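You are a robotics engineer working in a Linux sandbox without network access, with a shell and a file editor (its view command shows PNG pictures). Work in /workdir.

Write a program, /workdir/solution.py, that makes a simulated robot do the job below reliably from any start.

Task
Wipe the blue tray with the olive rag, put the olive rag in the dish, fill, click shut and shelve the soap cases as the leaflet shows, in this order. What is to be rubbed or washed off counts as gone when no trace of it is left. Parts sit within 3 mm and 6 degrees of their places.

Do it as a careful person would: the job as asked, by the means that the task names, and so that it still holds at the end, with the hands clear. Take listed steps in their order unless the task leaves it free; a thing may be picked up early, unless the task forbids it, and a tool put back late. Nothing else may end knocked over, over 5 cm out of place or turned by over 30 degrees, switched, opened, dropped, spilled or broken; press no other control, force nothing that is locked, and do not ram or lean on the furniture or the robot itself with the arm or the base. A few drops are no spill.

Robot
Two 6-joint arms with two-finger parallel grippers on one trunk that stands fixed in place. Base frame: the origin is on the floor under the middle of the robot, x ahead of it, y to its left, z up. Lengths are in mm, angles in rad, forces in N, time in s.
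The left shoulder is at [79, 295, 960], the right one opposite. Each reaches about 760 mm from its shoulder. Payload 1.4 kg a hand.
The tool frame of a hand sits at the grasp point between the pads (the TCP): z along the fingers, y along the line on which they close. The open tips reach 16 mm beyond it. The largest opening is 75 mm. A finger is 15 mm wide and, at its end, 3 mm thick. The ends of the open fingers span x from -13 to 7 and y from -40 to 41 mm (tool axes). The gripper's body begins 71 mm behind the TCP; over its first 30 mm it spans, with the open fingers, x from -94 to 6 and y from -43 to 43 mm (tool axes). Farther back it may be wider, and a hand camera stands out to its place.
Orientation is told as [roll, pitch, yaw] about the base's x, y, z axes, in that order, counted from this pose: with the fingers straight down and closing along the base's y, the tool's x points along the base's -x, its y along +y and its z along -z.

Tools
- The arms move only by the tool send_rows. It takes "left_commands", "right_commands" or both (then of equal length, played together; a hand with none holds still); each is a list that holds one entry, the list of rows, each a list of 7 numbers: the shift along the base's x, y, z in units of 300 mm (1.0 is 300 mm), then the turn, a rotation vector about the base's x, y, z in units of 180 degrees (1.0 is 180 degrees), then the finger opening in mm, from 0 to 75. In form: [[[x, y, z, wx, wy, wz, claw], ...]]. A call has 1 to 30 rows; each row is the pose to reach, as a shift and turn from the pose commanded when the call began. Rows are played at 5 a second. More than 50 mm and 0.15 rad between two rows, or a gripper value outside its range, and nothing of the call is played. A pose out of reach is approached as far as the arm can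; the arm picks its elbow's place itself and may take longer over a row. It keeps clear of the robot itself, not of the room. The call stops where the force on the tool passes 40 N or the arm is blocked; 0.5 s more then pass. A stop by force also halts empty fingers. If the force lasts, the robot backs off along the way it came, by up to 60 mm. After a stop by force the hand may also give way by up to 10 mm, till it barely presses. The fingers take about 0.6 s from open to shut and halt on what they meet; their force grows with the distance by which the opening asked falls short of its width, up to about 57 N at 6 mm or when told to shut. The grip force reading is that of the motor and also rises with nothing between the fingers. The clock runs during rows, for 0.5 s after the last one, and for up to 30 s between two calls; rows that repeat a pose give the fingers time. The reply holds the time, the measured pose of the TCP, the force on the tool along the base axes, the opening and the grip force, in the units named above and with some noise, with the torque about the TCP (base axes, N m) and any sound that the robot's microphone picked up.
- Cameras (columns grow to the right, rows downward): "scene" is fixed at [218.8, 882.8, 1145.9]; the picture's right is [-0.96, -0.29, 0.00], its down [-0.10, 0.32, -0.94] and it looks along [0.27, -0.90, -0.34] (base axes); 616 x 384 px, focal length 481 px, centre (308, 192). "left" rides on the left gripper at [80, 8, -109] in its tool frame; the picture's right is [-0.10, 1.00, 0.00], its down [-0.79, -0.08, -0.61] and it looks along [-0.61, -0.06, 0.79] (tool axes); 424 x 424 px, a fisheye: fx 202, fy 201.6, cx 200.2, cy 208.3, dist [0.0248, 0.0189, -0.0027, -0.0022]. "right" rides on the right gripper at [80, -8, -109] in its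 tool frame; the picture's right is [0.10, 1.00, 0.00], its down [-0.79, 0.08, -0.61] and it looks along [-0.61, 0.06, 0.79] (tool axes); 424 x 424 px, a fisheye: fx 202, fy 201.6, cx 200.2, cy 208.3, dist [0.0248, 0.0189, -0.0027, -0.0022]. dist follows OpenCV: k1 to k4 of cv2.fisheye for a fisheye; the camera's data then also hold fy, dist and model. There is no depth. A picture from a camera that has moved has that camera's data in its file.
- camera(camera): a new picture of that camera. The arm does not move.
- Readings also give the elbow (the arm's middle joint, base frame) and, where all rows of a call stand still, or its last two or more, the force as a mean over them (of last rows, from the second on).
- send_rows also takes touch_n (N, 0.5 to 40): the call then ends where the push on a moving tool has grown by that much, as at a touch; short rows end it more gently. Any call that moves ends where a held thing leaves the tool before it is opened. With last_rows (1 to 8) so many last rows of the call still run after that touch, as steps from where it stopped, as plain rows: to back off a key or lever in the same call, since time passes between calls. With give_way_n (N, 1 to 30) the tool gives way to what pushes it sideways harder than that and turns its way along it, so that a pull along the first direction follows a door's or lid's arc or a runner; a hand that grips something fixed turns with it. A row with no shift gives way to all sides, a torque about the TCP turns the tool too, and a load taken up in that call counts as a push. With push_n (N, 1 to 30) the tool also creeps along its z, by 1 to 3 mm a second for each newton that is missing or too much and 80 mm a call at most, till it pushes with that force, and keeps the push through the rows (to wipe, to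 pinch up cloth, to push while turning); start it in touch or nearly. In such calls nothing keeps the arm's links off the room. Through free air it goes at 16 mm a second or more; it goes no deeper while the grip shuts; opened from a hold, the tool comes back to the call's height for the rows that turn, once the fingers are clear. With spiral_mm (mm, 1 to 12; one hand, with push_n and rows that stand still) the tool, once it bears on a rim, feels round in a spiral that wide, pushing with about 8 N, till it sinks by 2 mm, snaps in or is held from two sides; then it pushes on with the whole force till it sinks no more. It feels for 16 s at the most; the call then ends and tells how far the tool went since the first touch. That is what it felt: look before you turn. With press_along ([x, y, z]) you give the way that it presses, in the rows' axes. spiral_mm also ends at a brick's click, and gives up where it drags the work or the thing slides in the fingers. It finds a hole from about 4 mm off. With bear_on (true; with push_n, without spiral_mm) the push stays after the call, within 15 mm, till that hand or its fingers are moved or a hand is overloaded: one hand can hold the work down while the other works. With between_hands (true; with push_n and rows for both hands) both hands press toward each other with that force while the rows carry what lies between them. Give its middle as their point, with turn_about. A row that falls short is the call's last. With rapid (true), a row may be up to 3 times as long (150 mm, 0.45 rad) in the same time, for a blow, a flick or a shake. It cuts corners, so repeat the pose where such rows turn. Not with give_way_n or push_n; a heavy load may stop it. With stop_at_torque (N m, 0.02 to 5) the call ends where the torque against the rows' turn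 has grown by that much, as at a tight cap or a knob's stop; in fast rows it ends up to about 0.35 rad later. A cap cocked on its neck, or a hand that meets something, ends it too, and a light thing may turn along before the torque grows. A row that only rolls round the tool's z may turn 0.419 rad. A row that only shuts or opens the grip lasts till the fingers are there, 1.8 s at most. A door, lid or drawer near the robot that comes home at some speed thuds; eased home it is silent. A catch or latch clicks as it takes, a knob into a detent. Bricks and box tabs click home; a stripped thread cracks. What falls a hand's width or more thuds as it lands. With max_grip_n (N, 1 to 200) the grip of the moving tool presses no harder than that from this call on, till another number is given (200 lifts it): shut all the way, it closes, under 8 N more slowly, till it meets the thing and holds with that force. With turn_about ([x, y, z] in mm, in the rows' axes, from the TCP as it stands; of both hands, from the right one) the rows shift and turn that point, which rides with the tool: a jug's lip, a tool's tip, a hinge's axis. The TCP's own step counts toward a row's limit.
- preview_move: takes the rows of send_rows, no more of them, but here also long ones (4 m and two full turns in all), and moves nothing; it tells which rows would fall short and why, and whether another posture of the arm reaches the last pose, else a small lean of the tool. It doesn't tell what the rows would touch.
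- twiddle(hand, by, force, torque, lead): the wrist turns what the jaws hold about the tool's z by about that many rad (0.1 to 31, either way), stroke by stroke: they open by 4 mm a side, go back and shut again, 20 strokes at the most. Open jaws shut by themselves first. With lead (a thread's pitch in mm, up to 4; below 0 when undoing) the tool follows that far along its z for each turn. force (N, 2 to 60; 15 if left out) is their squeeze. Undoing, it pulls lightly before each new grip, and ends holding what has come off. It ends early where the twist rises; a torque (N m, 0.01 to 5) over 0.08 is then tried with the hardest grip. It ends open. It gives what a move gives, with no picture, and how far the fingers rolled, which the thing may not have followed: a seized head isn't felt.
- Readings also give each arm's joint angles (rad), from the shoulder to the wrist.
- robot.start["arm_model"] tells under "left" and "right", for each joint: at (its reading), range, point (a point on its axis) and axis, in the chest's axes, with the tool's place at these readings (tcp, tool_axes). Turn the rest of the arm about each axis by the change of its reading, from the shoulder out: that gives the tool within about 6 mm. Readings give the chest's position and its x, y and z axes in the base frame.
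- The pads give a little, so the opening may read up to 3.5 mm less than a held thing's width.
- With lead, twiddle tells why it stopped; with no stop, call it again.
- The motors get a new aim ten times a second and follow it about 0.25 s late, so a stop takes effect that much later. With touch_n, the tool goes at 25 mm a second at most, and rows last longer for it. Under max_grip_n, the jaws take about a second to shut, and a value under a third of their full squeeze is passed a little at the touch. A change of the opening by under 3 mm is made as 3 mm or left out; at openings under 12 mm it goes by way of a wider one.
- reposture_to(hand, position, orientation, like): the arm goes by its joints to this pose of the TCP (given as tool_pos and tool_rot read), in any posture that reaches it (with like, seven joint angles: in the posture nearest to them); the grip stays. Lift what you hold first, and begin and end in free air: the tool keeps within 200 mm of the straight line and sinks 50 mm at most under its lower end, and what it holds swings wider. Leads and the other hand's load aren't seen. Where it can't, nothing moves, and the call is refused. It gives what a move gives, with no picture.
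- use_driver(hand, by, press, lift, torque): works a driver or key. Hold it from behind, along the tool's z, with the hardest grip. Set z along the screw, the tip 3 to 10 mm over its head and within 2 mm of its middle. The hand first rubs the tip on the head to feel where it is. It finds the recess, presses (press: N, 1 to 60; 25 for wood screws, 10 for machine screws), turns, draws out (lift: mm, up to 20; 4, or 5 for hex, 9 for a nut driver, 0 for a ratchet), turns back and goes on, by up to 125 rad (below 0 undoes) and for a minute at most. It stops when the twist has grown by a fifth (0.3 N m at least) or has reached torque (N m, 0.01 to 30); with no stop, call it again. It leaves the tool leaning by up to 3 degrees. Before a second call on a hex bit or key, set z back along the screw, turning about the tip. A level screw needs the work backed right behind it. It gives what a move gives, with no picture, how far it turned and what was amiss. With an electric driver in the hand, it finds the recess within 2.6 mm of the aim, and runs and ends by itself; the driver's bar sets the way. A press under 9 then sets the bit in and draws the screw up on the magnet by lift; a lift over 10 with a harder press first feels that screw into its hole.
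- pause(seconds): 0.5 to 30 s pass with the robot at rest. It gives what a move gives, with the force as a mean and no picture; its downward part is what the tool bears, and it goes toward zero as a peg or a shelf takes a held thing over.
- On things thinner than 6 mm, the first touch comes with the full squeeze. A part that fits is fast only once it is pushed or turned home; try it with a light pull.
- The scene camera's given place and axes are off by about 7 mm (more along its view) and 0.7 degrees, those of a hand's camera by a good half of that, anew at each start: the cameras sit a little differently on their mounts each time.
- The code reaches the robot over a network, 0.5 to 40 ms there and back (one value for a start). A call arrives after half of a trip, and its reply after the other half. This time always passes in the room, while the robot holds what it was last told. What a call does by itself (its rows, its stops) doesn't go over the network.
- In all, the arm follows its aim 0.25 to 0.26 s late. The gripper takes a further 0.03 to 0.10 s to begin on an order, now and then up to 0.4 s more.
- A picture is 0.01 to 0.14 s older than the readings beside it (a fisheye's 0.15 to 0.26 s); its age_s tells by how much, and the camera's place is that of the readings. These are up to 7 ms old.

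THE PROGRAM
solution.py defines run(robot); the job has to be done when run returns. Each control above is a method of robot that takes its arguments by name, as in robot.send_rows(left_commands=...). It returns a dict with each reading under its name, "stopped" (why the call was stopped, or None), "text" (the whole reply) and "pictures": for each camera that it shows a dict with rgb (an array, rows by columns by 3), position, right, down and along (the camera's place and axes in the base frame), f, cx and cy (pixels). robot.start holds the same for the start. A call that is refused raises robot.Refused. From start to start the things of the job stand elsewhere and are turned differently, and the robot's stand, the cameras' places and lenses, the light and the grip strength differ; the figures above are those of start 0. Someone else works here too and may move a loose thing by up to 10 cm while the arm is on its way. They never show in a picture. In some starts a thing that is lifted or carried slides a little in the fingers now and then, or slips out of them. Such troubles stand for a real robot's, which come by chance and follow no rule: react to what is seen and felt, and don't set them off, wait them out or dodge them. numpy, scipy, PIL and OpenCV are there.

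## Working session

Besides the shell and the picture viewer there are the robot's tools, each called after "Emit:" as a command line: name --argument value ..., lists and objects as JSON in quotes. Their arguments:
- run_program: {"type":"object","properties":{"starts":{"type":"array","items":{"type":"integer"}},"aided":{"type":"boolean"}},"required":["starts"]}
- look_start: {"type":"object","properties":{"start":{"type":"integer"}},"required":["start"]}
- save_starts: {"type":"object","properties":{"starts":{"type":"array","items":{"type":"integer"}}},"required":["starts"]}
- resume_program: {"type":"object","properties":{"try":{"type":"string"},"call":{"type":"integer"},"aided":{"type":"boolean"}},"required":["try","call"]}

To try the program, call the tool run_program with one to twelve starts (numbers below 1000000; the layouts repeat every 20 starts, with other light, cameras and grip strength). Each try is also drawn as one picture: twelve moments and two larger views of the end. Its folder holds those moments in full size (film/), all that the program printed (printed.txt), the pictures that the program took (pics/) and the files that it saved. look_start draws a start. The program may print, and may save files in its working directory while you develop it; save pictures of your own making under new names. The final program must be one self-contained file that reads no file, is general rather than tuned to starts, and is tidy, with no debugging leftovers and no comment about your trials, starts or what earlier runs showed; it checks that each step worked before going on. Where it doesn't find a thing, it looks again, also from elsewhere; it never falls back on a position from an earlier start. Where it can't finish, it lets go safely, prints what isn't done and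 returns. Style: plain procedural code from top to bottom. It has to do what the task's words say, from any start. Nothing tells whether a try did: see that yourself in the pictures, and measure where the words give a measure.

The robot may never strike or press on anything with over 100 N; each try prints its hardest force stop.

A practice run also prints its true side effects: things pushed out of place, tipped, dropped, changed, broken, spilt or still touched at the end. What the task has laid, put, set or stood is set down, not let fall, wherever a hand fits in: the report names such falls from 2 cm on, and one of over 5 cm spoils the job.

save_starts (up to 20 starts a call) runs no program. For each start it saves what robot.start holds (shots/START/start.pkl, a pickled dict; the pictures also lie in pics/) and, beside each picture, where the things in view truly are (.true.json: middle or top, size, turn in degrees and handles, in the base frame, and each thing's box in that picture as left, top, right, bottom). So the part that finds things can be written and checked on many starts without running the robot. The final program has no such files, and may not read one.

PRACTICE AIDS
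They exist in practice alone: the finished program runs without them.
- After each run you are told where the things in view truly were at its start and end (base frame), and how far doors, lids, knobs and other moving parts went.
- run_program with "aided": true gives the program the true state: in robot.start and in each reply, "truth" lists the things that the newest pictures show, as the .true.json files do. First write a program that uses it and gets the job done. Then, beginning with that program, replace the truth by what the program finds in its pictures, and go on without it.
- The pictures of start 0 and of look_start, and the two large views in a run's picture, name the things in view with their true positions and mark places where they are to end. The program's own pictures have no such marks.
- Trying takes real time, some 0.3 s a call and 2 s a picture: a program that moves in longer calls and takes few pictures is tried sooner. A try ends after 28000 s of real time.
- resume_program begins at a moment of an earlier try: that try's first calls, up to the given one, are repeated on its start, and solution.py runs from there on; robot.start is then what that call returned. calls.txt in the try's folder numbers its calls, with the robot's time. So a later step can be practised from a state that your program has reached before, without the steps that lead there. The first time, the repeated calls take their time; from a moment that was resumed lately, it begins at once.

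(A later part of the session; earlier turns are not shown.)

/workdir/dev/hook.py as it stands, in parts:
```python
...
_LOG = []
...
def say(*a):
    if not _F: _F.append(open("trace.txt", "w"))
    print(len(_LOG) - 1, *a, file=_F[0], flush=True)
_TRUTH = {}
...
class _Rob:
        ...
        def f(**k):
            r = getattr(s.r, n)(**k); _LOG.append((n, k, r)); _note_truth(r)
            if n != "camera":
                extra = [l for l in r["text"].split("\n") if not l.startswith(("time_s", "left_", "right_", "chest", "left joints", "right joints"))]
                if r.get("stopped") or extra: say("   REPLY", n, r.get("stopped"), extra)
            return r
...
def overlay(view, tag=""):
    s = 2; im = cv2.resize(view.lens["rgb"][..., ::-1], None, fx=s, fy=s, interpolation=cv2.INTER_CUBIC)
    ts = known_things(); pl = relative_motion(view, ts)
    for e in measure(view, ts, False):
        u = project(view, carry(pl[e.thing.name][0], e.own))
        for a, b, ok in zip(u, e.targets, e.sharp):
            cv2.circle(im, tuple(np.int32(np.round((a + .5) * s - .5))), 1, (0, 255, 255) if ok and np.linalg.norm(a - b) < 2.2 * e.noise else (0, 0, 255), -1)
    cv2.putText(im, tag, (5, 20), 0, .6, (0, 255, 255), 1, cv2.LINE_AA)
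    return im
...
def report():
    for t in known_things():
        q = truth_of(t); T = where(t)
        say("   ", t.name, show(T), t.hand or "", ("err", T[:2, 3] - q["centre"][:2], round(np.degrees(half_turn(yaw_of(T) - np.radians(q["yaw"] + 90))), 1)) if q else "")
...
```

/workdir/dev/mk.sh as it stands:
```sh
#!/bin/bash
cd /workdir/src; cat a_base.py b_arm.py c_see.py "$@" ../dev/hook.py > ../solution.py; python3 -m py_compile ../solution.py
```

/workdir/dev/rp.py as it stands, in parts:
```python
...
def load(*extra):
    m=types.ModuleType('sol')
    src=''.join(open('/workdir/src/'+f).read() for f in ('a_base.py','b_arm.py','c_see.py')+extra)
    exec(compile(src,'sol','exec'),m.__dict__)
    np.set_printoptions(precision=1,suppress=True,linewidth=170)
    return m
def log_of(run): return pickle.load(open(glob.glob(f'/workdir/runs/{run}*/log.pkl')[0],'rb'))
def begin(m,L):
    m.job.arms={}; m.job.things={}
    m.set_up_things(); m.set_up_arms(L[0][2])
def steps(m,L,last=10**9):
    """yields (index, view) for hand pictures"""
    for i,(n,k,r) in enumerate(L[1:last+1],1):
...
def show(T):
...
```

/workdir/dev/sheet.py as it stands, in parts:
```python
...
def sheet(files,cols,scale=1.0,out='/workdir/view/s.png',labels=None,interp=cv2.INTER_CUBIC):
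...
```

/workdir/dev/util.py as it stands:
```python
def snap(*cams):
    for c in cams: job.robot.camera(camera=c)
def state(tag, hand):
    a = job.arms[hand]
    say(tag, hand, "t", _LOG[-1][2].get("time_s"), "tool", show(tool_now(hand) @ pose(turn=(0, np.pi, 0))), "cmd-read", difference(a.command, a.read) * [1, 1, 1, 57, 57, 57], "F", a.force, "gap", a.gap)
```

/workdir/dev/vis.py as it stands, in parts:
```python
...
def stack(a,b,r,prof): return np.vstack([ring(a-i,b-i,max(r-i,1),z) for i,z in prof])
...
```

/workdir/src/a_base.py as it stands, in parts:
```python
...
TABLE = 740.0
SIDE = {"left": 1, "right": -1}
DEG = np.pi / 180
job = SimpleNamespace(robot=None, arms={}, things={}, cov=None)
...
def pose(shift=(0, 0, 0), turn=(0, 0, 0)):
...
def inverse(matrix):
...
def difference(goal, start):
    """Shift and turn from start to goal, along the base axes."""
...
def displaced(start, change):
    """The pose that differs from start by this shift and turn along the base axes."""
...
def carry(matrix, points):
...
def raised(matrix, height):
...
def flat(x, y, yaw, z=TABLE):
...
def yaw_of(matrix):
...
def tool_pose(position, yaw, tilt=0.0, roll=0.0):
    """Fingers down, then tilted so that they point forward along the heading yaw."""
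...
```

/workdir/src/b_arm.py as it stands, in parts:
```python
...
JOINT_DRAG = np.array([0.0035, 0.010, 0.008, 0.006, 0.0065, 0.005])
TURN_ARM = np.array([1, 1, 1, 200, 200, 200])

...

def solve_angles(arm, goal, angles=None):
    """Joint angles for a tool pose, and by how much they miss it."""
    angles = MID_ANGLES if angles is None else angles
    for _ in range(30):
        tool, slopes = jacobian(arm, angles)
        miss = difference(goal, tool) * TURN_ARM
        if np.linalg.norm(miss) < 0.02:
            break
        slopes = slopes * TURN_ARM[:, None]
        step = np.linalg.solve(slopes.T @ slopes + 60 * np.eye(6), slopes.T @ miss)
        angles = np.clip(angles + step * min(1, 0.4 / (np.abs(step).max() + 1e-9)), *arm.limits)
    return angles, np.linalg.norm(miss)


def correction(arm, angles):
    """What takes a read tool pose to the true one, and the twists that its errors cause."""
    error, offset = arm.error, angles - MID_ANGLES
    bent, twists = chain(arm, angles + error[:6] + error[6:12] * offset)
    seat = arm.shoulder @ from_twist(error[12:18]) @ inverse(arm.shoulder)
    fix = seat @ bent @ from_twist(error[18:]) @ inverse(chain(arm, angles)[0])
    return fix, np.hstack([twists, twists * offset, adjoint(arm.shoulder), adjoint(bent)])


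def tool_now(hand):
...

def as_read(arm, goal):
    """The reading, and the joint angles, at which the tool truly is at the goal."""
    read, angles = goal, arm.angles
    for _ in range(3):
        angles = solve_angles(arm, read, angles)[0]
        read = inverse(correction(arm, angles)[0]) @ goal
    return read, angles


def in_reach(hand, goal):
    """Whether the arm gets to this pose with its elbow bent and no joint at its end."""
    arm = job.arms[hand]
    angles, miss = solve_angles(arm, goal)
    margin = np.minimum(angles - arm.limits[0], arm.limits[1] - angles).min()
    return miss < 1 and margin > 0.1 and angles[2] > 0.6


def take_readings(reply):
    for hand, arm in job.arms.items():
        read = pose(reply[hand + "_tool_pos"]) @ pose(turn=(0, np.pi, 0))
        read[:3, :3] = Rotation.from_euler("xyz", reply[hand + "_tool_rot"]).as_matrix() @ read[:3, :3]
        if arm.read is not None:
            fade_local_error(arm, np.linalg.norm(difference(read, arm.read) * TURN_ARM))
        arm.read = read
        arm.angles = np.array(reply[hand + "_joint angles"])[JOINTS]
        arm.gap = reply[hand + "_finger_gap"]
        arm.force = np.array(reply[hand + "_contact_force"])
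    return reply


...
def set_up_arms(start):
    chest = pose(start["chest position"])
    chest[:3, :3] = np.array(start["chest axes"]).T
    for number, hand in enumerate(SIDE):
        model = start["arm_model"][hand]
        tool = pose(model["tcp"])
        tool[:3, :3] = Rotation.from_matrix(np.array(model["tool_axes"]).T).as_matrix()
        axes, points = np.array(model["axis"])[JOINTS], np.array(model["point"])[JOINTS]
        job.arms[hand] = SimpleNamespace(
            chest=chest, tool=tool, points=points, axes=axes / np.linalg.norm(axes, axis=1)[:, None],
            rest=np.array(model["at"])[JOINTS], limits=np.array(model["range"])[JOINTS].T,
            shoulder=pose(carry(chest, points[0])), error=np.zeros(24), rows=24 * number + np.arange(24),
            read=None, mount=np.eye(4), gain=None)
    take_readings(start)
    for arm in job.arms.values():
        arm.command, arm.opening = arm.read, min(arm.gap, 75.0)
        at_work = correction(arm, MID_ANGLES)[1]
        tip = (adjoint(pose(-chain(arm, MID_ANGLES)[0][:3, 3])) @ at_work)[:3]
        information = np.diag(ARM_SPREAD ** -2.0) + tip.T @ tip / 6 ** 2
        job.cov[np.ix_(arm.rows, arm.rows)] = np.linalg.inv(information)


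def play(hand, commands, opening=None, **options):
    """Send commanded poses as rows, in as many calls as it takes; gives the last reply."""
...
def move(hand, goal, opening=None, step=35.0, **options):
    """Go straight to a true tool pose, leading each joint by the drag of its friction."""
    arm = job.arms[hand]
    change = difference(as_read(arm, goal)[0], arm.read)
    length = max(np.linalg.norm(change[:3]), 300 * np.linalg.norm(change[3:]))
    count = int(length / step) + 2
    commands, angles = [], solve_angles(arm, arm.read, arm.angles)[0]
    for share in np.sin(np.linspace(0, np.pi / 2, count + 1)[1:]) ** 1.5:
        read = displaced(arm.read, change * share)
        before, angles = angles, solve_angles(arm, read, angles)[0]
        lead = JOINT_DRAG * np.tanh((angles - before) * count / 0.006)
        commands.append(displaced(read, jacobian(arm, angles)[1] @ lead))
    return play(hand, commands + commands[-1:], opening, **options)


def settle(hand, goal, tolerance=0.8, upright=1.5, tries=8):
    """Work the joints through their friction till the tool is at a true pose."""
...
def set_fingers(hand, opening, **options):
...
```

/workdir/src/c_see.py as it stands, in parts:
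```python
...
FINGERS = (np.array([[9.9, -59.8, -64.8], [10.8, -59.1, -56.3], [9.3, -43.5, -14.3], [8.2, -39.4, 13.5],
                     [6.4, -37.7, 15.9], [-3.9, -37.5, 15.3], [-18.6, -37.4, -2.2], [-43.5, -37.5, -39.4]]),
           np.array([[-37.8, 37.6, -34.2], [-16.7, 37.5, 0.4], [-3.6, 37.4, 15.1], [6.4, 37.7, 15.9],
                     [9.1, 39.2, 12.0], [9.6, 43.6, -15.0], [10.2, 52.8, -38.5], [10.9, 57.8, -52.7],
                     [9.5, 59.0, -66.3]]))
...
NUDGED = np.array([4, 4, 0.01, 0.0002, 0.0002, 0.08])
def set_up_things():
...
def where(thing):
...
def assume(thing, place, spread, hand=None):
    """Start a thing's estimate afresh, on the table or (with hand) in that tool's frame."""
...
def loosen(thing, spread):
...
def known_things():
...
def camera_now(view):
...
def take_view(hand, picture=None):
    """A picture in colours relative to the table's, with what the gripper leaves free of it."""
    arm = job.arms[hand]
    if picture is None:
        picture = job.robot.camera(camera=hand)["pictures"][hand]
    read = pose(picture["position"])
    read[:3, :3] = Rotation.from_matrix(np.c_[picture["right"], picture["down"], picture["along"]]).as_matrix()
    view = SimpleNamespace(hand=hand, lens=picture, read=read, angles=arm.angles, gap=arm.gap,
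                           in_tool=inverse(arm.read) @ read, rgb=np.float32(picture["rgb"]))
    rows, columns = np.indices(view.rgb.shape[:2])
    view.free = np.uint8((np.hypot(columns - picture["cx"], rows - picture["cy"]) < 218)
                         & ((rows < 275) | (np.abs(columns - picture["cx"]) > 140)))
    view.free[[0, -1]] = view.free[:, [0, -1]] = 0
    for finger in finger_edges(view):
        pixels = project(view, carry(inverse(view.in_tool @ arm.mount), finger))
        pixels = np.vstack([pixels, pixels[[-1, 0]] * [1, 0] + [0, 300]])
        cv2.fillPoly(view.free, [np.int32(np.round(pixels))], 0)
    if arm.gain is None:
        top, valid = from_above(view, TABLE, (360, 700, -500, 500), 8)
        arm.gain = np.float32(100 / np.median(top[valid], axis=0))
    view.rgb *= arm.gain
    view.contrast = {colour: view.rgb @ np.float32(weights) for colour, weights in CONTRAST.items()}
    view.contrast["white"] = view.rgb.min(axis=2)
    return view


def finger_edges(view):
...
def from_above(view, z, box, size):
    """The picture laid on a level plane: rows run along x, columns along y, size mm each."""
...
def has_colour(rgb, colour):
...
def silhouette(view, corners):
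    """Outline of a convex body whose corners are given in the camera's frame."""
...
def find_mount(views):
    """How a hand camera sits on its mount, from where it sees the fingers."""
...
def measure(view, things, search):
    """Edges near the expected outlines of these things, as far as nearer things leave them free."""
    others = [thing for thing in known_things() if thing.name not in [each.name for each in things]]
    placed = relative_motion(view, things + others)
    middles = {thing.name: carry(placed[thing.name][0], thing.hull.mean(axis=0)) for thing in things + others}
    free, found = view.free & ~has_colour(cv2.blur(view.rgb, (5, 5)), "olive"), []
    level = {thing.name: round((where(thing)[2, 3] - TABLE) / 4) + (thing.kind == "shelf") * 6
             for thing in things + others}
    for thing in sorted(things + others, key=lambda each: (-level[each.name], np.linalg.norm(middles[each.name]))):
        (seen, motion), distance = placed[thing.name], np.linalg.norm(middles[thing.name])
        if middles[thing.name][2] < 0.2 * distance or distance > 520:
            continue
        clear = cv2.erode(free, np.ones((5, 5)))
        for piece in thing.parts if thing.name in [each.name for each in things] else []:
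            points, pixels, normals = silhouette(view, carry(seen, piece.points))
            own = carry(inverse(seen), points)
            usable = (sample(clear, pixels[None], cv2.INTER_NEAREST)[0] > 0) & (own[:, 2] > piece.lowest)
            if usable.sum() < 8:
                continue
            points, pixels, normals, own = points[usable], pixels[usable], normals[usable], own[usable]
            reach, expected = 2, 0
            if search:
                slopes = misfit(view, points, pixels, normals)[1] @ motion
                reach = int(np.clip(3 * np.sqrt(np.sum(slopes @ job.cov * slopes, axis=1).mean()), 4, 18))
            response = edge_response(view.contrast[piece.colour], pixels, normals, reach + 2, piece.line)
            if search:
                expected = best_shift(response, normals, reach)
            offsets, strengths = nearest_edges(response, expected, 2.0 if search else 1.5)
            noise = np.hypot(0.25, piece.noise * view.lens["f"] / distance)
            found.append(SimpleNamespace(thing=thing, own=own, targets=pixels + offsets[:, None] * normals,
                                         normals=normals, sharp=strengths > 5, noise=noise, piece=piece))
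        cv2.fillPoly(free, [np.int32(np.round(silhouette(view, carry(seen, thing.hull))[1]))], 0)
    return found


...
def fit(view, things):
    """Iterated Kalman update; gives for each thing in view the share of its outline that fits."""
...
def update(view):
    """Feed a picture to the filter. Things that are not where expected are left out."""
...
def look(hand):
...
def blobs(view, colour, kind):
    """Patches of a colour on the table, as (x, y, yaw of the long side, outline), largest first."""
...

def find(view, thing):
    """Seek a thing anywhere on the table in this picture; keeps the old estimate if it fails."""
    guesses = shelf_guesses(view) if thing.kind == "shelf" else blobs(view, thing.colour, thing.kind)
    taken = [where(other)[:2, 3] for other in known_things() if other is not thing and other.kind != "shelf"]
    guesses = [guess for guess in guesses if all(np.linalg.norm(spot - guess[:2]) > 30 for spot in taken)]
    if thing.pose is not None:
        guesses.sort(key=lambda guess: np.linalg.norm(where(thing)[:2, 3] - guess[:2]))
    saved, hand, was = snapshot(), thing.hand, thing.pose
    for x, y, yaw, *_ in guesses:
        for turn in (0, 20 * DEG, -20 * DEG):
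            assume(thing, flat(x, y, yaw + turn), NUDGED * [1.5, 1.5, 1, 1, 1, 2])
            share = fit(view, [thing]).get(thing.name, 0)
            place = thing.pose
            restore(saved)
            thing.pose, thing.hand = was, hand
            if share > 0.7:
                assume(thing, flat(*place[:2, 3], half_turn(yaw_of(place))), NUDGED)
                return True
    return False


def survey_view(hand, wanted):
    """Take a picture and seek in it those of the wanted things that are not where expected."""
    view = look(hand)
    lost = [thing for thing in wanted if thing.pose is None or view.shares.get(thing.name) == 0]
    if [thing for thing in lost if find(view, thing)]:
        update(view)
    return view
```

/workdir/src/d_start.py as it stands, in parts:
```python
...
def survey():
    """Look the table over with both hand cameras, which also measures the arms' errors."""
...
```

```bash
cd /workdir; python3 - <<'EOF'
p='/workdir/src/b_arm.py'
s=open(p).read()
a=s.index('def solve_angles'); b=s.index('def correction')
s=s[:a]+'''def solve_angles(arm, goals):
    """Joint angles for a tool pose, or for a stack of them; too far a pose stretches the elbow."""
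    goals = inverse(arm.shoulder) @ goals
    wrist = goals[..., :3, :] @ WRIST
    heading = np.arctan2(wrist[..., 1], wrist[..., 0])
    turn = Rotation.from_euler("z", -heading[..., None]) * Rotation.from_matrix(goals[..., :3, :3])
    pitch, sway, roll = turn.as_euler("YXZ").T
    pitch = pitch % (2 * np.pi)
    link = (wrist[..., 2] + 1j * np.hypot(wrist[..., 0], wrist[..., 1])
            - SHOULDER_LINK - WRIST_LINK * np.exp(1j * pitch))
    bend = np.arccos(np.clip((abs(link) ** 2 - UPPER_ARM ** 2 - abs(FOREARM) ** 2)
                             / (2 * UPPER_ARM * abs(FOREARM)), -1, 1))
    lift = np.angle(link / (UPPER_ARM + abs(FOREARM) * np.exp(1j * bend)))
    elbow = bend - np.angle(FOREARM)
    return np.stack([-arm.side * heading, lift, elbow, pitch - lift - elbow,
                     np.pi / 2 - arm.side * sway, -arm.side * roll], axis=-1)


def leeway(hand, goals):
    """How far (rad) the arm stays from being stretched out or at a joint's end at these poses."""
    arm = job.arms[hand]
    angles = solve_angles(arm, goals)
    ends = np.minimum(angles - arm.limits[0], arm.limits[1] - angles).min(axis=-1)
    return np.minimum(ends - 0.1, (angles[..., 2] - 0.55) / 2)


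'''+s[b:]
s=s.replace('''TURN_ARM = np''','''# The wrist's place in the tool frame, and the links in the arm's plane as up + forward * 1j.
WRIST = np.array([-44.0, 0, -166.3, 1])
SHOULDER_LINK, UPPER_ARM, FOREARM, WRIST_LINK = 40.9 + 20j, 264.0, 245.0 - 60j, 74.0
TURN_ARM = np''')
s=s.replace('''    read, angles = goal, arm.angles
    for _ in range(3):
        angles = solve_angles(arm, read, angles)[0]
        read = inverse(correction(arm, angles)[0]) @ goal
    return read, angles
''','''    read = goal
    for _ in range(3):
        read = inverse(correction(arm, solve_angles(arm, read))[0]) @ goal
    return read
''').replace('"""The reading, and the joint angles, at which','"""The reading at which')
a=s.index('def in_reach'); b=s.index('def take_readings')
s=s[:a]+s[b:]
s=s.replace('as_read(arm, goal)[0]','as_read(arm, goal)').replace('solve_angles(arm, arm.read, arm.angles)[0]','solve_angles(arm, arm.read)').replace('solve_angles(arm, read, angles)[0]','solve_angles(arm, read)')
s=s.replace('shoulder=pose(carry(chest, points[0])), error','shoulder=chest @ pose(points[0]), side=SIDE[hand], error')
open(p,'w').write(s)
EOF
cd dev; cat > t4.py <<'EOF'
from rp import *
import time
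m=load(); L=log_of('007'); begin(m,L); D=m.DEG
np.set_printoptions(precision=4,suppress=True)
E=[]
for n,k,r in L[1:]:
    if 'left_tool_pos' in r:
        m.take_readings(r)
        E.append(np.r_[[m.solve_angles(a,a.read)-a.angles for a in m.job.arms.values()]].ravel())
print(np.abs(E).max(0))
a=m.job.arms['left']; t=time.time(); x=m.leeway('left',np.array([a.read]*5000)); print(time.time()-t,x[:2], m.leeway('left',a.read))
EOF
python3 t4.py
```

```text
Traceback (most recent call last):
  File "/workdir/dev/t4.py", line 9, in <module>
    E.append(np.r_[[m.solve_angles(a,a.read)-a.angles for a in m.job.arms.values()]].ravel())
                    ~~~~~~~~~~~~~~^^^^^^^^^^
  File "sol", line 137, in solve_angles
ValueError: all input arrays must have the same shape
```

```bash
cd /workdir; python3 - <<'EOF'
p='/workdir/src/b_arm.py'
s=open(p).read()
s=s.replace('''    turn = Rotation.from_euler("z", -heading[..., None]) * Rotation.from_matrix(goals[..., :3, :3])
    pitch, sway, roll = turn.as_euler("YXZ").T
    pitch = pitch % (2 * np.pi)
''','''    level = (goals[..., 0, :3] + 1j * goals[..., 1, :3]) * np.exp(-1j * heading[..., None])
    pitch = np.arctan2(level[..., 2].real, goals[..., 2, 2]) % (2 * np.pi)
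    sway = -np.arcsin(np.clip(level[..., 2].imag, -1, 1))
    roll = np.arctan2(level[..., 0].imag, level[..., 1].imag)
''')
open(p,'w').write(s)
EOF
cd dev; python3 t4.py
```

```text
[0.0013 0.0025 0.0048 0.0033 0.0017 0.0021 0.001  0.0013 0.0024 0.0015 0.0011 0.001 ]
0.00289154052734375 [0.2365 0.2365] 0.23652434184162172
```

```bash
cd /workdir/dev; cat > t5.py <<'EOF'
from rp import *
import cv2
m=load(); L=log_of('007'); begin(m,L)
views={'left':[], 'right':[]}
for i,v in steps(m,L,17):
    views[v.hand].append(v); m.find_mount(views[v.hand][-3:])
    m.update(v)
    lost=[t for t in m.job.things.values() if t.pose is None and t.kind!='soap']
    if [t for t in lost if m.find(v,t)]: m.update(v)
print({t.name:show(t.pose) for t in m.known_things()})
for c in ('yellow','white','purple'):
    for b in m.blobs(v,c,'soap'): print(c,b[:3],cv2.contourArea(cv2.convexHull(b[3])))
for b in m.blobs(v,'yellow','lid'): print('lid',b[:3],cv2.contourArea(cv2.convexHull(b[3])))
top,valid=m.from_above(v,753,(380,760,-560,-220),1)
hsv=cv2.cvtColor(top,cv2.COLOR_RGB2HSV)
for p in ((574,-415),(501,-306),(668,-375),(466,-478),(466,-460),(600,-300)): print(p,hsv[p[0]-380,p[1]+560].tolist())
ims=[np.uint8(np.clip(top[...,::-1],0,255))]+[np.uint8(np.dstack([m.has_colour(top,c)&valid]*3))*255 for c in ('yellow','white','purple')]
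sheet(ims,4,1.2)
EOF
python3 t5.py
```

```text
{'shelf': array([585.7, -85.2, 740. ,   0. ,  -0. ,  -7.8]), 'dish': array([695.4, 273.3, 740. ,   0. ,   0. ,  69.1]), 'blue tray': array([465. , -77. , 740. ,  -0. ,   0. , -37.7]), 'lid 1': array([ 387.3, -180. ,  740. ,   -0. ,    0. ,  -27.4]), 'pink tray': array([474. ,  32.9, 740. ,  -0. ,   0. ,   0.1]), 'lid 2': array([ 471.2, -399.4,  740. ,   -0. ,    0. ,   -3.2]), 'green tray': array([430.3, 177. , 740. ,   0. ,  -0. ,  19.6]), 'lid 3': array([ 459.7, -480.8,  740. ,    0. ,    0. ,   -9.7])}
yellow (572.4093017578125, -422.1554870605469, -0.5280744175472591) 2288.0
white (460.5033874511719, -486.14764404296875, -0.1746722085244441) 4614.0
white (472.4821472167969, -401.2487487792969, -0.07130746976741698) 4288.0
white (392.6000061035156, -179.79998779296875, -0.463647557351198) 3812.0
white (501.0, -309.0, 0.0) 2138.0
purple (664.4310302734375, -380.6723937988281, 0.40489176553840656) 2872.0
lid (471.0, -399.0, 0.0) 604.0
lid (388.0, -180.0, 0.0) 608.0
lid (460.0, -480.0, 0.0) 564.0
(574, -415) [44.866878509521484, 0.6133296489715576, 165.77157592773438]
(501, -306) [36.7345085144043, 0.12498840689659119, 215.26116943359375]
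(668, -375) [275.0231018066406, 0.2811986207962036, 137.31219482421875]
(466, -478) [43.47545623779297, 0.5974448323249817, 162.40574645996094]
(466, -460) [176.09519958496094, 0.021046848967671394, 152.5955047607422]
(600, -300) [51.290489196777344, 0.03200538456439972, 76.32425689697266]
```

View /workdir/view/s.png

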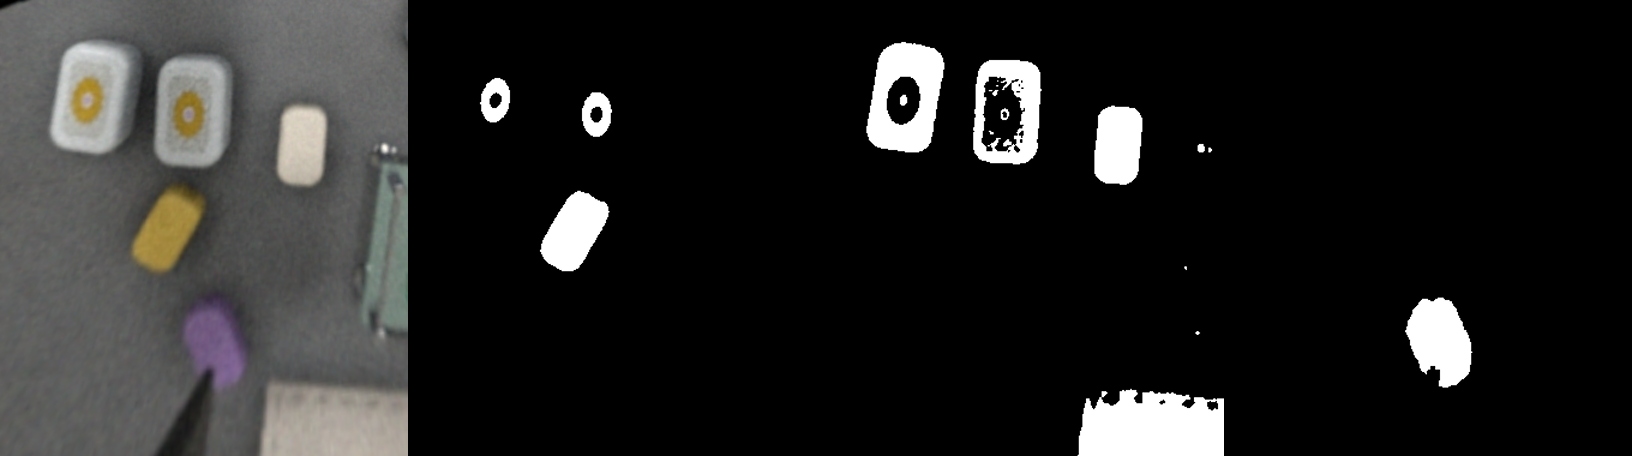

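```bash
cd /workdir; python3 - <<'EOF'
p='/workdir/src/c_see.py'
s=open(p).read()
s=s.replace('''            noise = np.hypot(0.25, piece.noise * view.lens["f"] / distance)
''','''            shaded = own[:, 2] < 7
            noise = np.hypot(0.33, piece.noise * view.lens["f"] / distance) * (1 + 0.7 * shaded)
''')
s=s.replace('''def find(view, thing):''','''def stands_out(view, thing):
    """Whether a thing's colour fills its outline and ends there."""
    if thing.kind in ("shelf", "dish"):
        return True
    piece = thing.parts[-1]
    mask = np.zeros_like(view.free)
    outline = silhouette(view, carry(inverse(camera_now(view)) @ where(thing), piece.points))[1]
    cv2.fillPoly(mask, [np.int32(np.round(outline))], 1)
    around = cv2.dilate(mask, np.ones((11, 11))) > cv2.dilate(mask, np.ones((5, 5)))
    coloured, free = has_colour(view.rgb, piece.colour), view.free > 0
    return np.mean((coloured & free)[mask > 0]) > 0.4 and np.mean((coloured | ~free)[around]) < 0.3


def find(view, thing):''')
s=s.replace('''            share = fit(view, [thing]).get(thing.name, 0)
''','''            found = fit(view, [thing]).get(thing.name, 0) > 0.65 and stands_out(view, thing)
''').replace("            if share > 0.7:\n","            if found:\n")
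s=s.replace('''    if [thing for thing in lost if find(view, thing)]:''','''    if [thing for thing in sorted(lost, key=lambda each: each.kind == "soap") if find(view, thing)]:''')
open(p,'w').write(s)
p='/workdir/dev/hook.py'
s=open(p).read()
s=s.replace('''for a, b, ok in zip(u, e.targets, e.sharp):''','''for a, b, ok, nz in zip(u, e.targets, e.sharp, e.noise):''').replace("2.2 * e.noise","2.2 * nz")
open(p,'w').write(s)
EOF
cd dev; cat > t5.py <<'EOF'
from rp import *
import cv2
m=load(); L=log_of('007'); begin(m,L)
views={'left':[], 'right':[]}; ims=[]
for i,v in steps(m,L,27):
    views[v.hand].append(v); m.find_mount(views[v.hand][-3:])
    m.update(v)
    lost=[t for t in m.job.things.values() if t.pose is None]
    if [t for t in sorted(lost,key=lambda e:e.kind=='soap') if m.find(v,t)]: m.update(v)
    print(i,' '.join(f'{k}:{x:.2f}' for k,x in v.shares.items()))
for t in m.known_things(): print(t.name,show(t.pose))
EOF
python3 t5.py
```

```text
3 shelf:0.99 green tray:1.00 dish:1.00
4 shelf:0.99 green tray:1.00 pink tray:0.83 dish:0.94
6 shelf:1.00 green tray:1.00 pink tray:1.00 blue tray:0.98 dish:0.96
7 shelf:0.94 green tray:1.00 pink tray:1.00 blue tray:1.00 dish:0.96
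9 shelf:1.00 green tray:0.98 pink tray:1.00 blue tray:1.00 lid 1:1.00 dish:1.00
10 shelf:0.99 green tray:1.00 pink tray:1.00 blue tray:1.00 lid 1:0.98 dish:1.00
12 green tray:1.00 pink tray:0.98 dish:1.00 blue tray:1.00
13 green tray:0.99 pink tray:0.80 dish:1.00 blue tray:1.00
16 shelf:1.00 lid 1:1.00 lid 2:1.00 white soap:1.00 lid 3:1.00 blue tray:0.86 purple soap:0.87 pink tray:1.00
17 shelf:0.99 lid 1:1.00 lid 2:1.00 white soap:1.00 lid 3:1.00 blue tray:0.88 purple soap:0.93 pink tray:0.86
19 shelf:1.00 lid 1:1.00 blue tray:0.99 white soap:1.00 pink tray:1.00 green tray:0.87 purple soap:0.94
20 shelf:1.00 lid 1:1.00 blue tray:1.00 white soap:1.00 pink tray:1.00 purple soap:0.86 green tray:0.93
22 shelf:1.00 lid 1:1.00 blue tray:0.99 pink tray:0.97 green tray:0.94 purple soap:0.73
23 shelf:1.00 lid 1:1.00 blue tray:1.00 pink tray:1.00 green tray:0.89 purple soap:0.71
25 shelf:1.00 lid 1:1.00 lid 2:1.00 white soap:1.00 lid 3:1.00 blue tray:1.00 pink tray:1.00
26 shelf:0.96 lid 1:1.00 lid 2:1.00 white soap:1.00 lid 3:1.00 blue tray:0.94 pink tray:1.00
shelf [583.6 -84.1 740.   -0.   -0.   -7.5]
dish [689.8 274.7 740.    0.    0.   71.9]
blue tray [462.7 -76.9 740.   -0.    0.  -37.9]
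white soap [ 498.6 -308.4  740.     0.     0.    -4.1]
lid 1 [ 385.7 -180.3  740.    -0.    -0.   -26.9]
pink tray [470.2  31.7 740.   -0.    0.    2. ]
lid 2 [ 470.8 -399.4  740.    -0.     0.    -2.8]
green tray [427.  177.7 740.   -0.    0.   19.9]
purple soap [ 665.7 -379.8  740.     0.     0.    20.8]
lid 3 [ 459.8 -480.7  740.     0.     0.    -9.4]
```

```bash
cd /workdir/dev; cat > t5.py <<'EOF'
from rp import *
import cv2
m=load(); L=log_of('007'); begin(m,L)
views={'left':[], 'right':[]}; ims=[]
for i,v in steps(m,L,17):
    views[v.hand].append(v); m.find_mount(views[v.hand][-3:])
    m.update(v)
    lost=[t for t in m.job.things.values() if t.pose is None]
    if [t for t in sorted(lost,key=lambda e:e.kind=='soap') if m.find(v,t)]: m.update(v)
t=m.job.things['yellow soap']; b=m.blobs(v,'yellow','soap')[0]; print(b[:3])
m.assume(t,m.flat(*b[:3]),m.NUDGED*[1.5,1.5,1,1,1,2]); print(m.fit(v,[t]),m.stands_out(v,t),show(t.pose))
for e in m.measure(v,[t],False): print(len(e.own),e.sharp.mean())
print(t.parts[0].colour, t.kind, t.colour)
EOF
python3 t5.py
```

```text
(571.9896240234375, -421.16064453125, -0.5280744175472591)
{} True [ 572.  -421.2  740.     0.     0.   -30.3]
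yellow soap yellow
```

```bash
cd /workdir; python3 - <<'EOF'
p='/workdir/src/c_see.py'
s=open(p).read()
s=s.replace('''    free, found = view.free & ~has_colour(cv2.blur(view.rgb, (5, 5)), "olive"), []
''','''    free, found = view.free.copy(), []
''')
s=s.replace('''        clear = cv2.erode(free, np.ones((5, 5)))
''','''        clear = cv2.erode(free if thing.colour == "yellow" else free & ~view.rag, np.ones((5, 5)))
''')
s=s.replace('''    view.contrast["white"] = view.rgb.min(axis=2)
''','''    view.contrast["white"] = view.rgb.min(axis=2)
    view.rag = cv2.morphologyEx(np.uint8(has_colour(cv2.blur(view.rgb, (5, 5)), "olive")),
                                cv2.MORPH_OPEN, np.ones((7, 7))) > 0
''')
open(p,'w').write(s)
EOF
cat > src/e_handle.py <<'EOF'
# ---------------------------------------------------------------- planning grips

# For each kind: its width, and how far above its underside the fingertips take it.
GRIP = {"tray": (56, 3.5), "soap": (38, 7.5), "lid": (56, 6.0)}
GRIP_FORCE = 20
CAMERA_RADIUS = 24


def hand_points(hand, opening):
    """Points on the fingers, the gripper's body and the camera, and the room each needs."""
    fingers = np.vstack([np.linspace(edge[:-1], edge[1:], 3).reshape(-1, 3) for edge in FINGERS])
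    fingers[:, 1] -= np.sign(fingers[:, 1]) * (75 - opening) / 2
    body = [(x, y, -71) for x in np.linspace(-94, 6, 5) for y in (-43, 0, 43)]
    camera = [(x, 8 * SIDE[hand], -109) for x in (30, 55, 80)]
    return np.vstack([fingers, body, camera]), np.r_[np.zeros(len(fingers)), [3] * len(body), 12, 12, CAMERA_RADIUS]


def distance_to(thing, points):
    """Distances of points from the block that a thing takes up on the table."""
    own = carry(inverse(thing.pose), points)
    low, high = thing.hull.min(axis=0), thing.hull.max(axis=0)
    radius = 17 if thing.kind in ("tray", "lid", "soap") else 0
    aside = np.maximum(np.abs(own[..., :2]) - high[:2] + radius, 0)
    aside = np.maximum(np.linalg.norm(aside, axis=-1) - radius, 0)
    top = high[2] + 17 * (thing.kind == "shelf") * ((np.abs(own[..., 1]) > 152) | (own[..., 0] > 52))
    return np.hypot(aside, np.maximum(own[..., 2] - top, 0))


def clearance(hand, tools, opening, ignored=()):
    """Least distance of the hand, at each of these poses, from the table and the things on it."""
    points, room = hand_points(hand, opening)
    points = points @ np.swapaxes(tools[..., :3, :3], -1, -2) + tools[..., None, :3, 3]
    least = np.where(room > 0, points[..., 2] - TABLE, np.inf)
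    for thing in known_things():
        if not thing.hand and thing.name not in [each.name for each in ignored]:
            least = np.minimum(least, distance_to(thing, points))
    return (least - room).min(axis=-1)


def grip_pose(kind, tilt, along=0.0):
    """The tool's pose in a thing's frame, with the lowest point of the fingers at the grip's height."""
    tool = tool_pose((0, 0, 0), 0, tilt)
    tips = carry(tool, [(6.4, 0, 15.9), (-3.9, 0, 15.3)])
    pads = carry(tool, (0, 0, 10))
    return pose((along - pads[0], 0, GRIP[kind][1] - tips[:, 2].min())) @ tool


def back_off(tool, height):
    return raised(tool, height)


def grip_for(thing, start, goal, hands, ignored=()):
    """The best way to take a thing from start to goal: (cost, hand, grip, goal), or None."""
    choices = [(tilt * DEG, along) for tilt in range(0, 46, 5) for along in (0, -6, -12)]
    grips = np.array([grip_pose(thing.kind, *choice) for choice in choices])
    costs = np.array([abs(tilt / DEG - 10) - 1.5 * along for tilt, along in choices])
    opening, plans = min(GRIP[thing.kind][0] + 20, 75), []
    for hand in hands:
        ends = []
        for place in (start, goal):
            flips = np.array([place, place @ pose(turn=(0, 0, np.pi))])
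            tools = flips[:, None] @ grips
            spare = np.minimum(leeway(hand, tools), leeway(hand, raised(tools, 60)))
            penalty = np.where(spare > 0, 60 * np.maximum(0.15 - spare, 0), np.inf)
            if np.isfinite(penalty).any():
                room = clearance(hand, tools, opening, (thing, *ignored))
                penalty += np.where(room > 2, 4 * np.maximum(8 - room, 0), np.inf)
            ends.append((penalty.min(axis=0), flips[penalty.argmin(axis=0)]))
        total = costs + ends[0][0] + ends[1][0]
        best = np.argmin(total)
        if np.isfinite(total[best]):
            plans.append(SimpleNamespace(cost=total[best], hand=hand, grip=grips[best], start=ends[0][1][best],
                                         goal=ends[1][1][best]))
    return min(plans, key=lambda plan: plan.cost, default=None)
EOF
cat > dev/x3.py <<'EOF'
def travel(hand, goal, opening=None, height=TABLE + 110):
    now = tool_now(hand)
    if now[2, 3] < height - 10: move(hand, raised(now, height - now[2, 3]))
    if goal[2, 3] < height - 10: move(hand, raised(goal, height - goal[2, 3]), opening)
    move(hand, goal, opening)
def turned_like(thing, place):
    if np.cos(yaw_of(place) - yaw_of(thing.pose)) < 0:
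        thing.pose = thing.pose @ pose(turn=(0, 0, np.pi)); f = np.ones(len(job.cov)); f[thing.rows[[0, 1, 3, 4]]] = -1; job.cov *= np.outer(f, f)
def pick(thing, plan):
    hand = plan.hand; turned_like(thing, plan.start); width = GRIP[thing.kind][0]
    travel(hand, raised(thing.pose @ plan.grip, 60), min(width + 22, 75)); look(hand)
    move(hand, raised(thing.pose @ plan.grip, 25)); look(hand)
    move(hand, thing.pose @ plan.grip, step=12); look(hand)
    settle(hand, thing.pose @ plan.grip, 1.2); state("at grip", hand)
    set_fingers(hand, 0, max_grip_n=GRIP_FORCE); state("shut", hand); say("gripforce", _LOG[-1][2][hand + "_finger_force"])
    rel = inverse(tool_now(hand)) @ thing.pose
    say("rel", show(inverse(plan.grip)), show(rel))
    turn = Rotation.from_matrix(rel[:3, :3]).as_matrix()
    rel = pose((rel[0, 3], 0, rel[2, 3]), (0, np.arctan2(turn[0, 2], turn[2, 2]), 0))
    assume(thing, rel, [1.5, .5, 1.5, .015, .03, .015], hand)
    look(hand); say("held", show(thing.pose))
    move(hand, raised(tool_now(hand), 50)); loosen(thing, [1.5, .1, 1.5, .002, .03, .002]); look(hand); say("held", show(thing.pose), job.arms[hand].gap)
def align(thing, goal, lift):
    hand = thing.hand
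    for h in lift:
        (travel if h > 30 else move)(hand, raised(goal() @ inverse(thing.pose), h)); loosen(thing, [.7, .1, .7, .002, .015, .002]); look(hand)
        say("held", show(thing.pose), "vs goal", show(inverse(goal()) @ where(thing)))
    ok = settle(hand, raised(goal() @ inverse(thing.pose), h)); look(hand)
    say(ok, "vs goal", show(inverse(goal()) @ where(thing)))
def release(thing, place):
    hand = thing.hand
    set_fingers(hand, min(GRIP[thing.kind][0] + 14, 75)); assume(thing, place, NUDGED / 2); look(hand)
    move(hand, raised(tool_now(hand), 50)); look(hand)
def run(robot):
    job.robot = robot
    set_up_things(); set_up_arms(robot.start)
    survey(); report()
    tray, soap, lid = job.things["blue tray"], job.things["white soap"], job.things["lid 1"]
    plan = grip_for(soap, soap.pose, raised(tray.pose, 2), ["right"], [tray]); say(plan.cost, show(plan.grip))
    pick(soap, plan); turned_like(tray, plan.goal)
    align(soap, lambda: raised(tray.pose, 2), (45, 12)); 
    release(soap, raised(tray.pose, 2)); report()
    plan = grip_for(lid, lid.pose, raised(tray.pose, 8.3), ["right"], [tray, soap]); say(plan.cost, show(plan.grip))
    pick(lid, plan); turned_like(tray, plan.goal)
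    move("left", tool_pose((430, 120, 830), -0.6, 0.3)); look("left")
    align(lid, lambda: raised(tray.pose, 8.3), (45, 20, 11)); look("left")
    move("right", raised(tray.pose, 8.3) @ inverse(lid.pose), step=5); state("down", "right"); look("right"); look("left"); say("vs goal", show(inverse(tray.pose) @ where(lid)))
    a = job.arms["right"]
    for k in range(5):
        play("right", [raised(a.command, -5), raised(a.command, -10), raised(a.command, -10), raised(a.command, -10)]); state("press", "right"); snap("left", "right"); say("vs goal", show(inverse(tray.pose) @ where(lid)))
    play("right", [displaced(a.command, difference(a.read, a.command) * f) for f in (.3, .6, 1, 1)])
    release(lid, raised(tray.pose, 8.3)); look("left"); report(); say([t for t in _TRUTH["now"] if "blue" in t["name"] or "white" in t["name"] or "lid" in t["name"]])
EOF
dev/mk.sh d_start.py e_handle.py ../dev/util.py ../dev/x3.py
```

```text
(no output)
```

Emit:
run_program --starts '[5]' --aided true

```text
start 5: the program ran to its end; ended at 88 s after 100 calls; force stops 0; side effects: none; picture: runs/008_start5/film.png
truly, at the start (base frame, mm): olive rag middle [471.0, 307.0, 745.0], its own corners [[546.0, 374.0, 742.0], [521.0, 228.0, 745.0], [487.0, 227.0, 741.0], [531.0, 365.0, 756.0]], 54% lying open; blue tray middle [468.0, -78.0, 748.0], turned -127.0 degrees; dish top [689.0, 274.0, 744.0], turned -109.0 degrees; white guest soap middle [509.0, -308.0, 750.0], turned -93.0 degrees; pink tray middle [474.0, 30.0, 748.0], turned -87.0 degrees; yellow guest soap middle [582.0, -417.0, 750.0], turned -119.0 degrees; green tray middle [429.0, 175.0, 748.0], turned -69.0 degrees; purple guest soap middle [677.0, -375.0, 750.0], turned -67.0 degrees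; patterned lid middle [394.0, -182.0, 752.0], turned -116.0 degrees; patterned lid middle [483.0, -399.0, 752.0], turned -91.0 degrees; patterned lid middle [474.0, -480.0, 752.0], turned -98.0 degrees
truly, at the end (base frame, mm): olive rag middle [471.0, 307.0, 745.0], its own corners [[546.0, 374.0, 742.0], [521.0, 228.0, 745.0], [487.0, 227.0, 741.0], [531.0, 365.0, 756.0]], 54% lying open; blue tray middle [472.0, -77.0, 748.0], turned -127.0 degrees; dish top [689.0, 274.0, 744.0], turned -109.0 degrees; pink tray middle [474.0, 30.0, 748.0], turned -87.0 degrees; yellow guest soap middle [582.0, -417.0, 750.0], turned -119.0 degrees; green tray middle [429.0, 175.0, 748.0], turned -69.0 degrees; patterned lid middle [472.0, -77.0, 762.0], turned -126.0 degrees; patterned lid middle [483.0, -399.0, 752.0], turned -91.0 degrees; patterned lid middle [474.0, -480.0, 752.0], turned -98.0 degrees; enamel dish middle [689.0, 274.0, 754.0], turned -109.0 degrees; leaflet middle [827.0, -126.0, 873.0], turned -93.0 degrees
```

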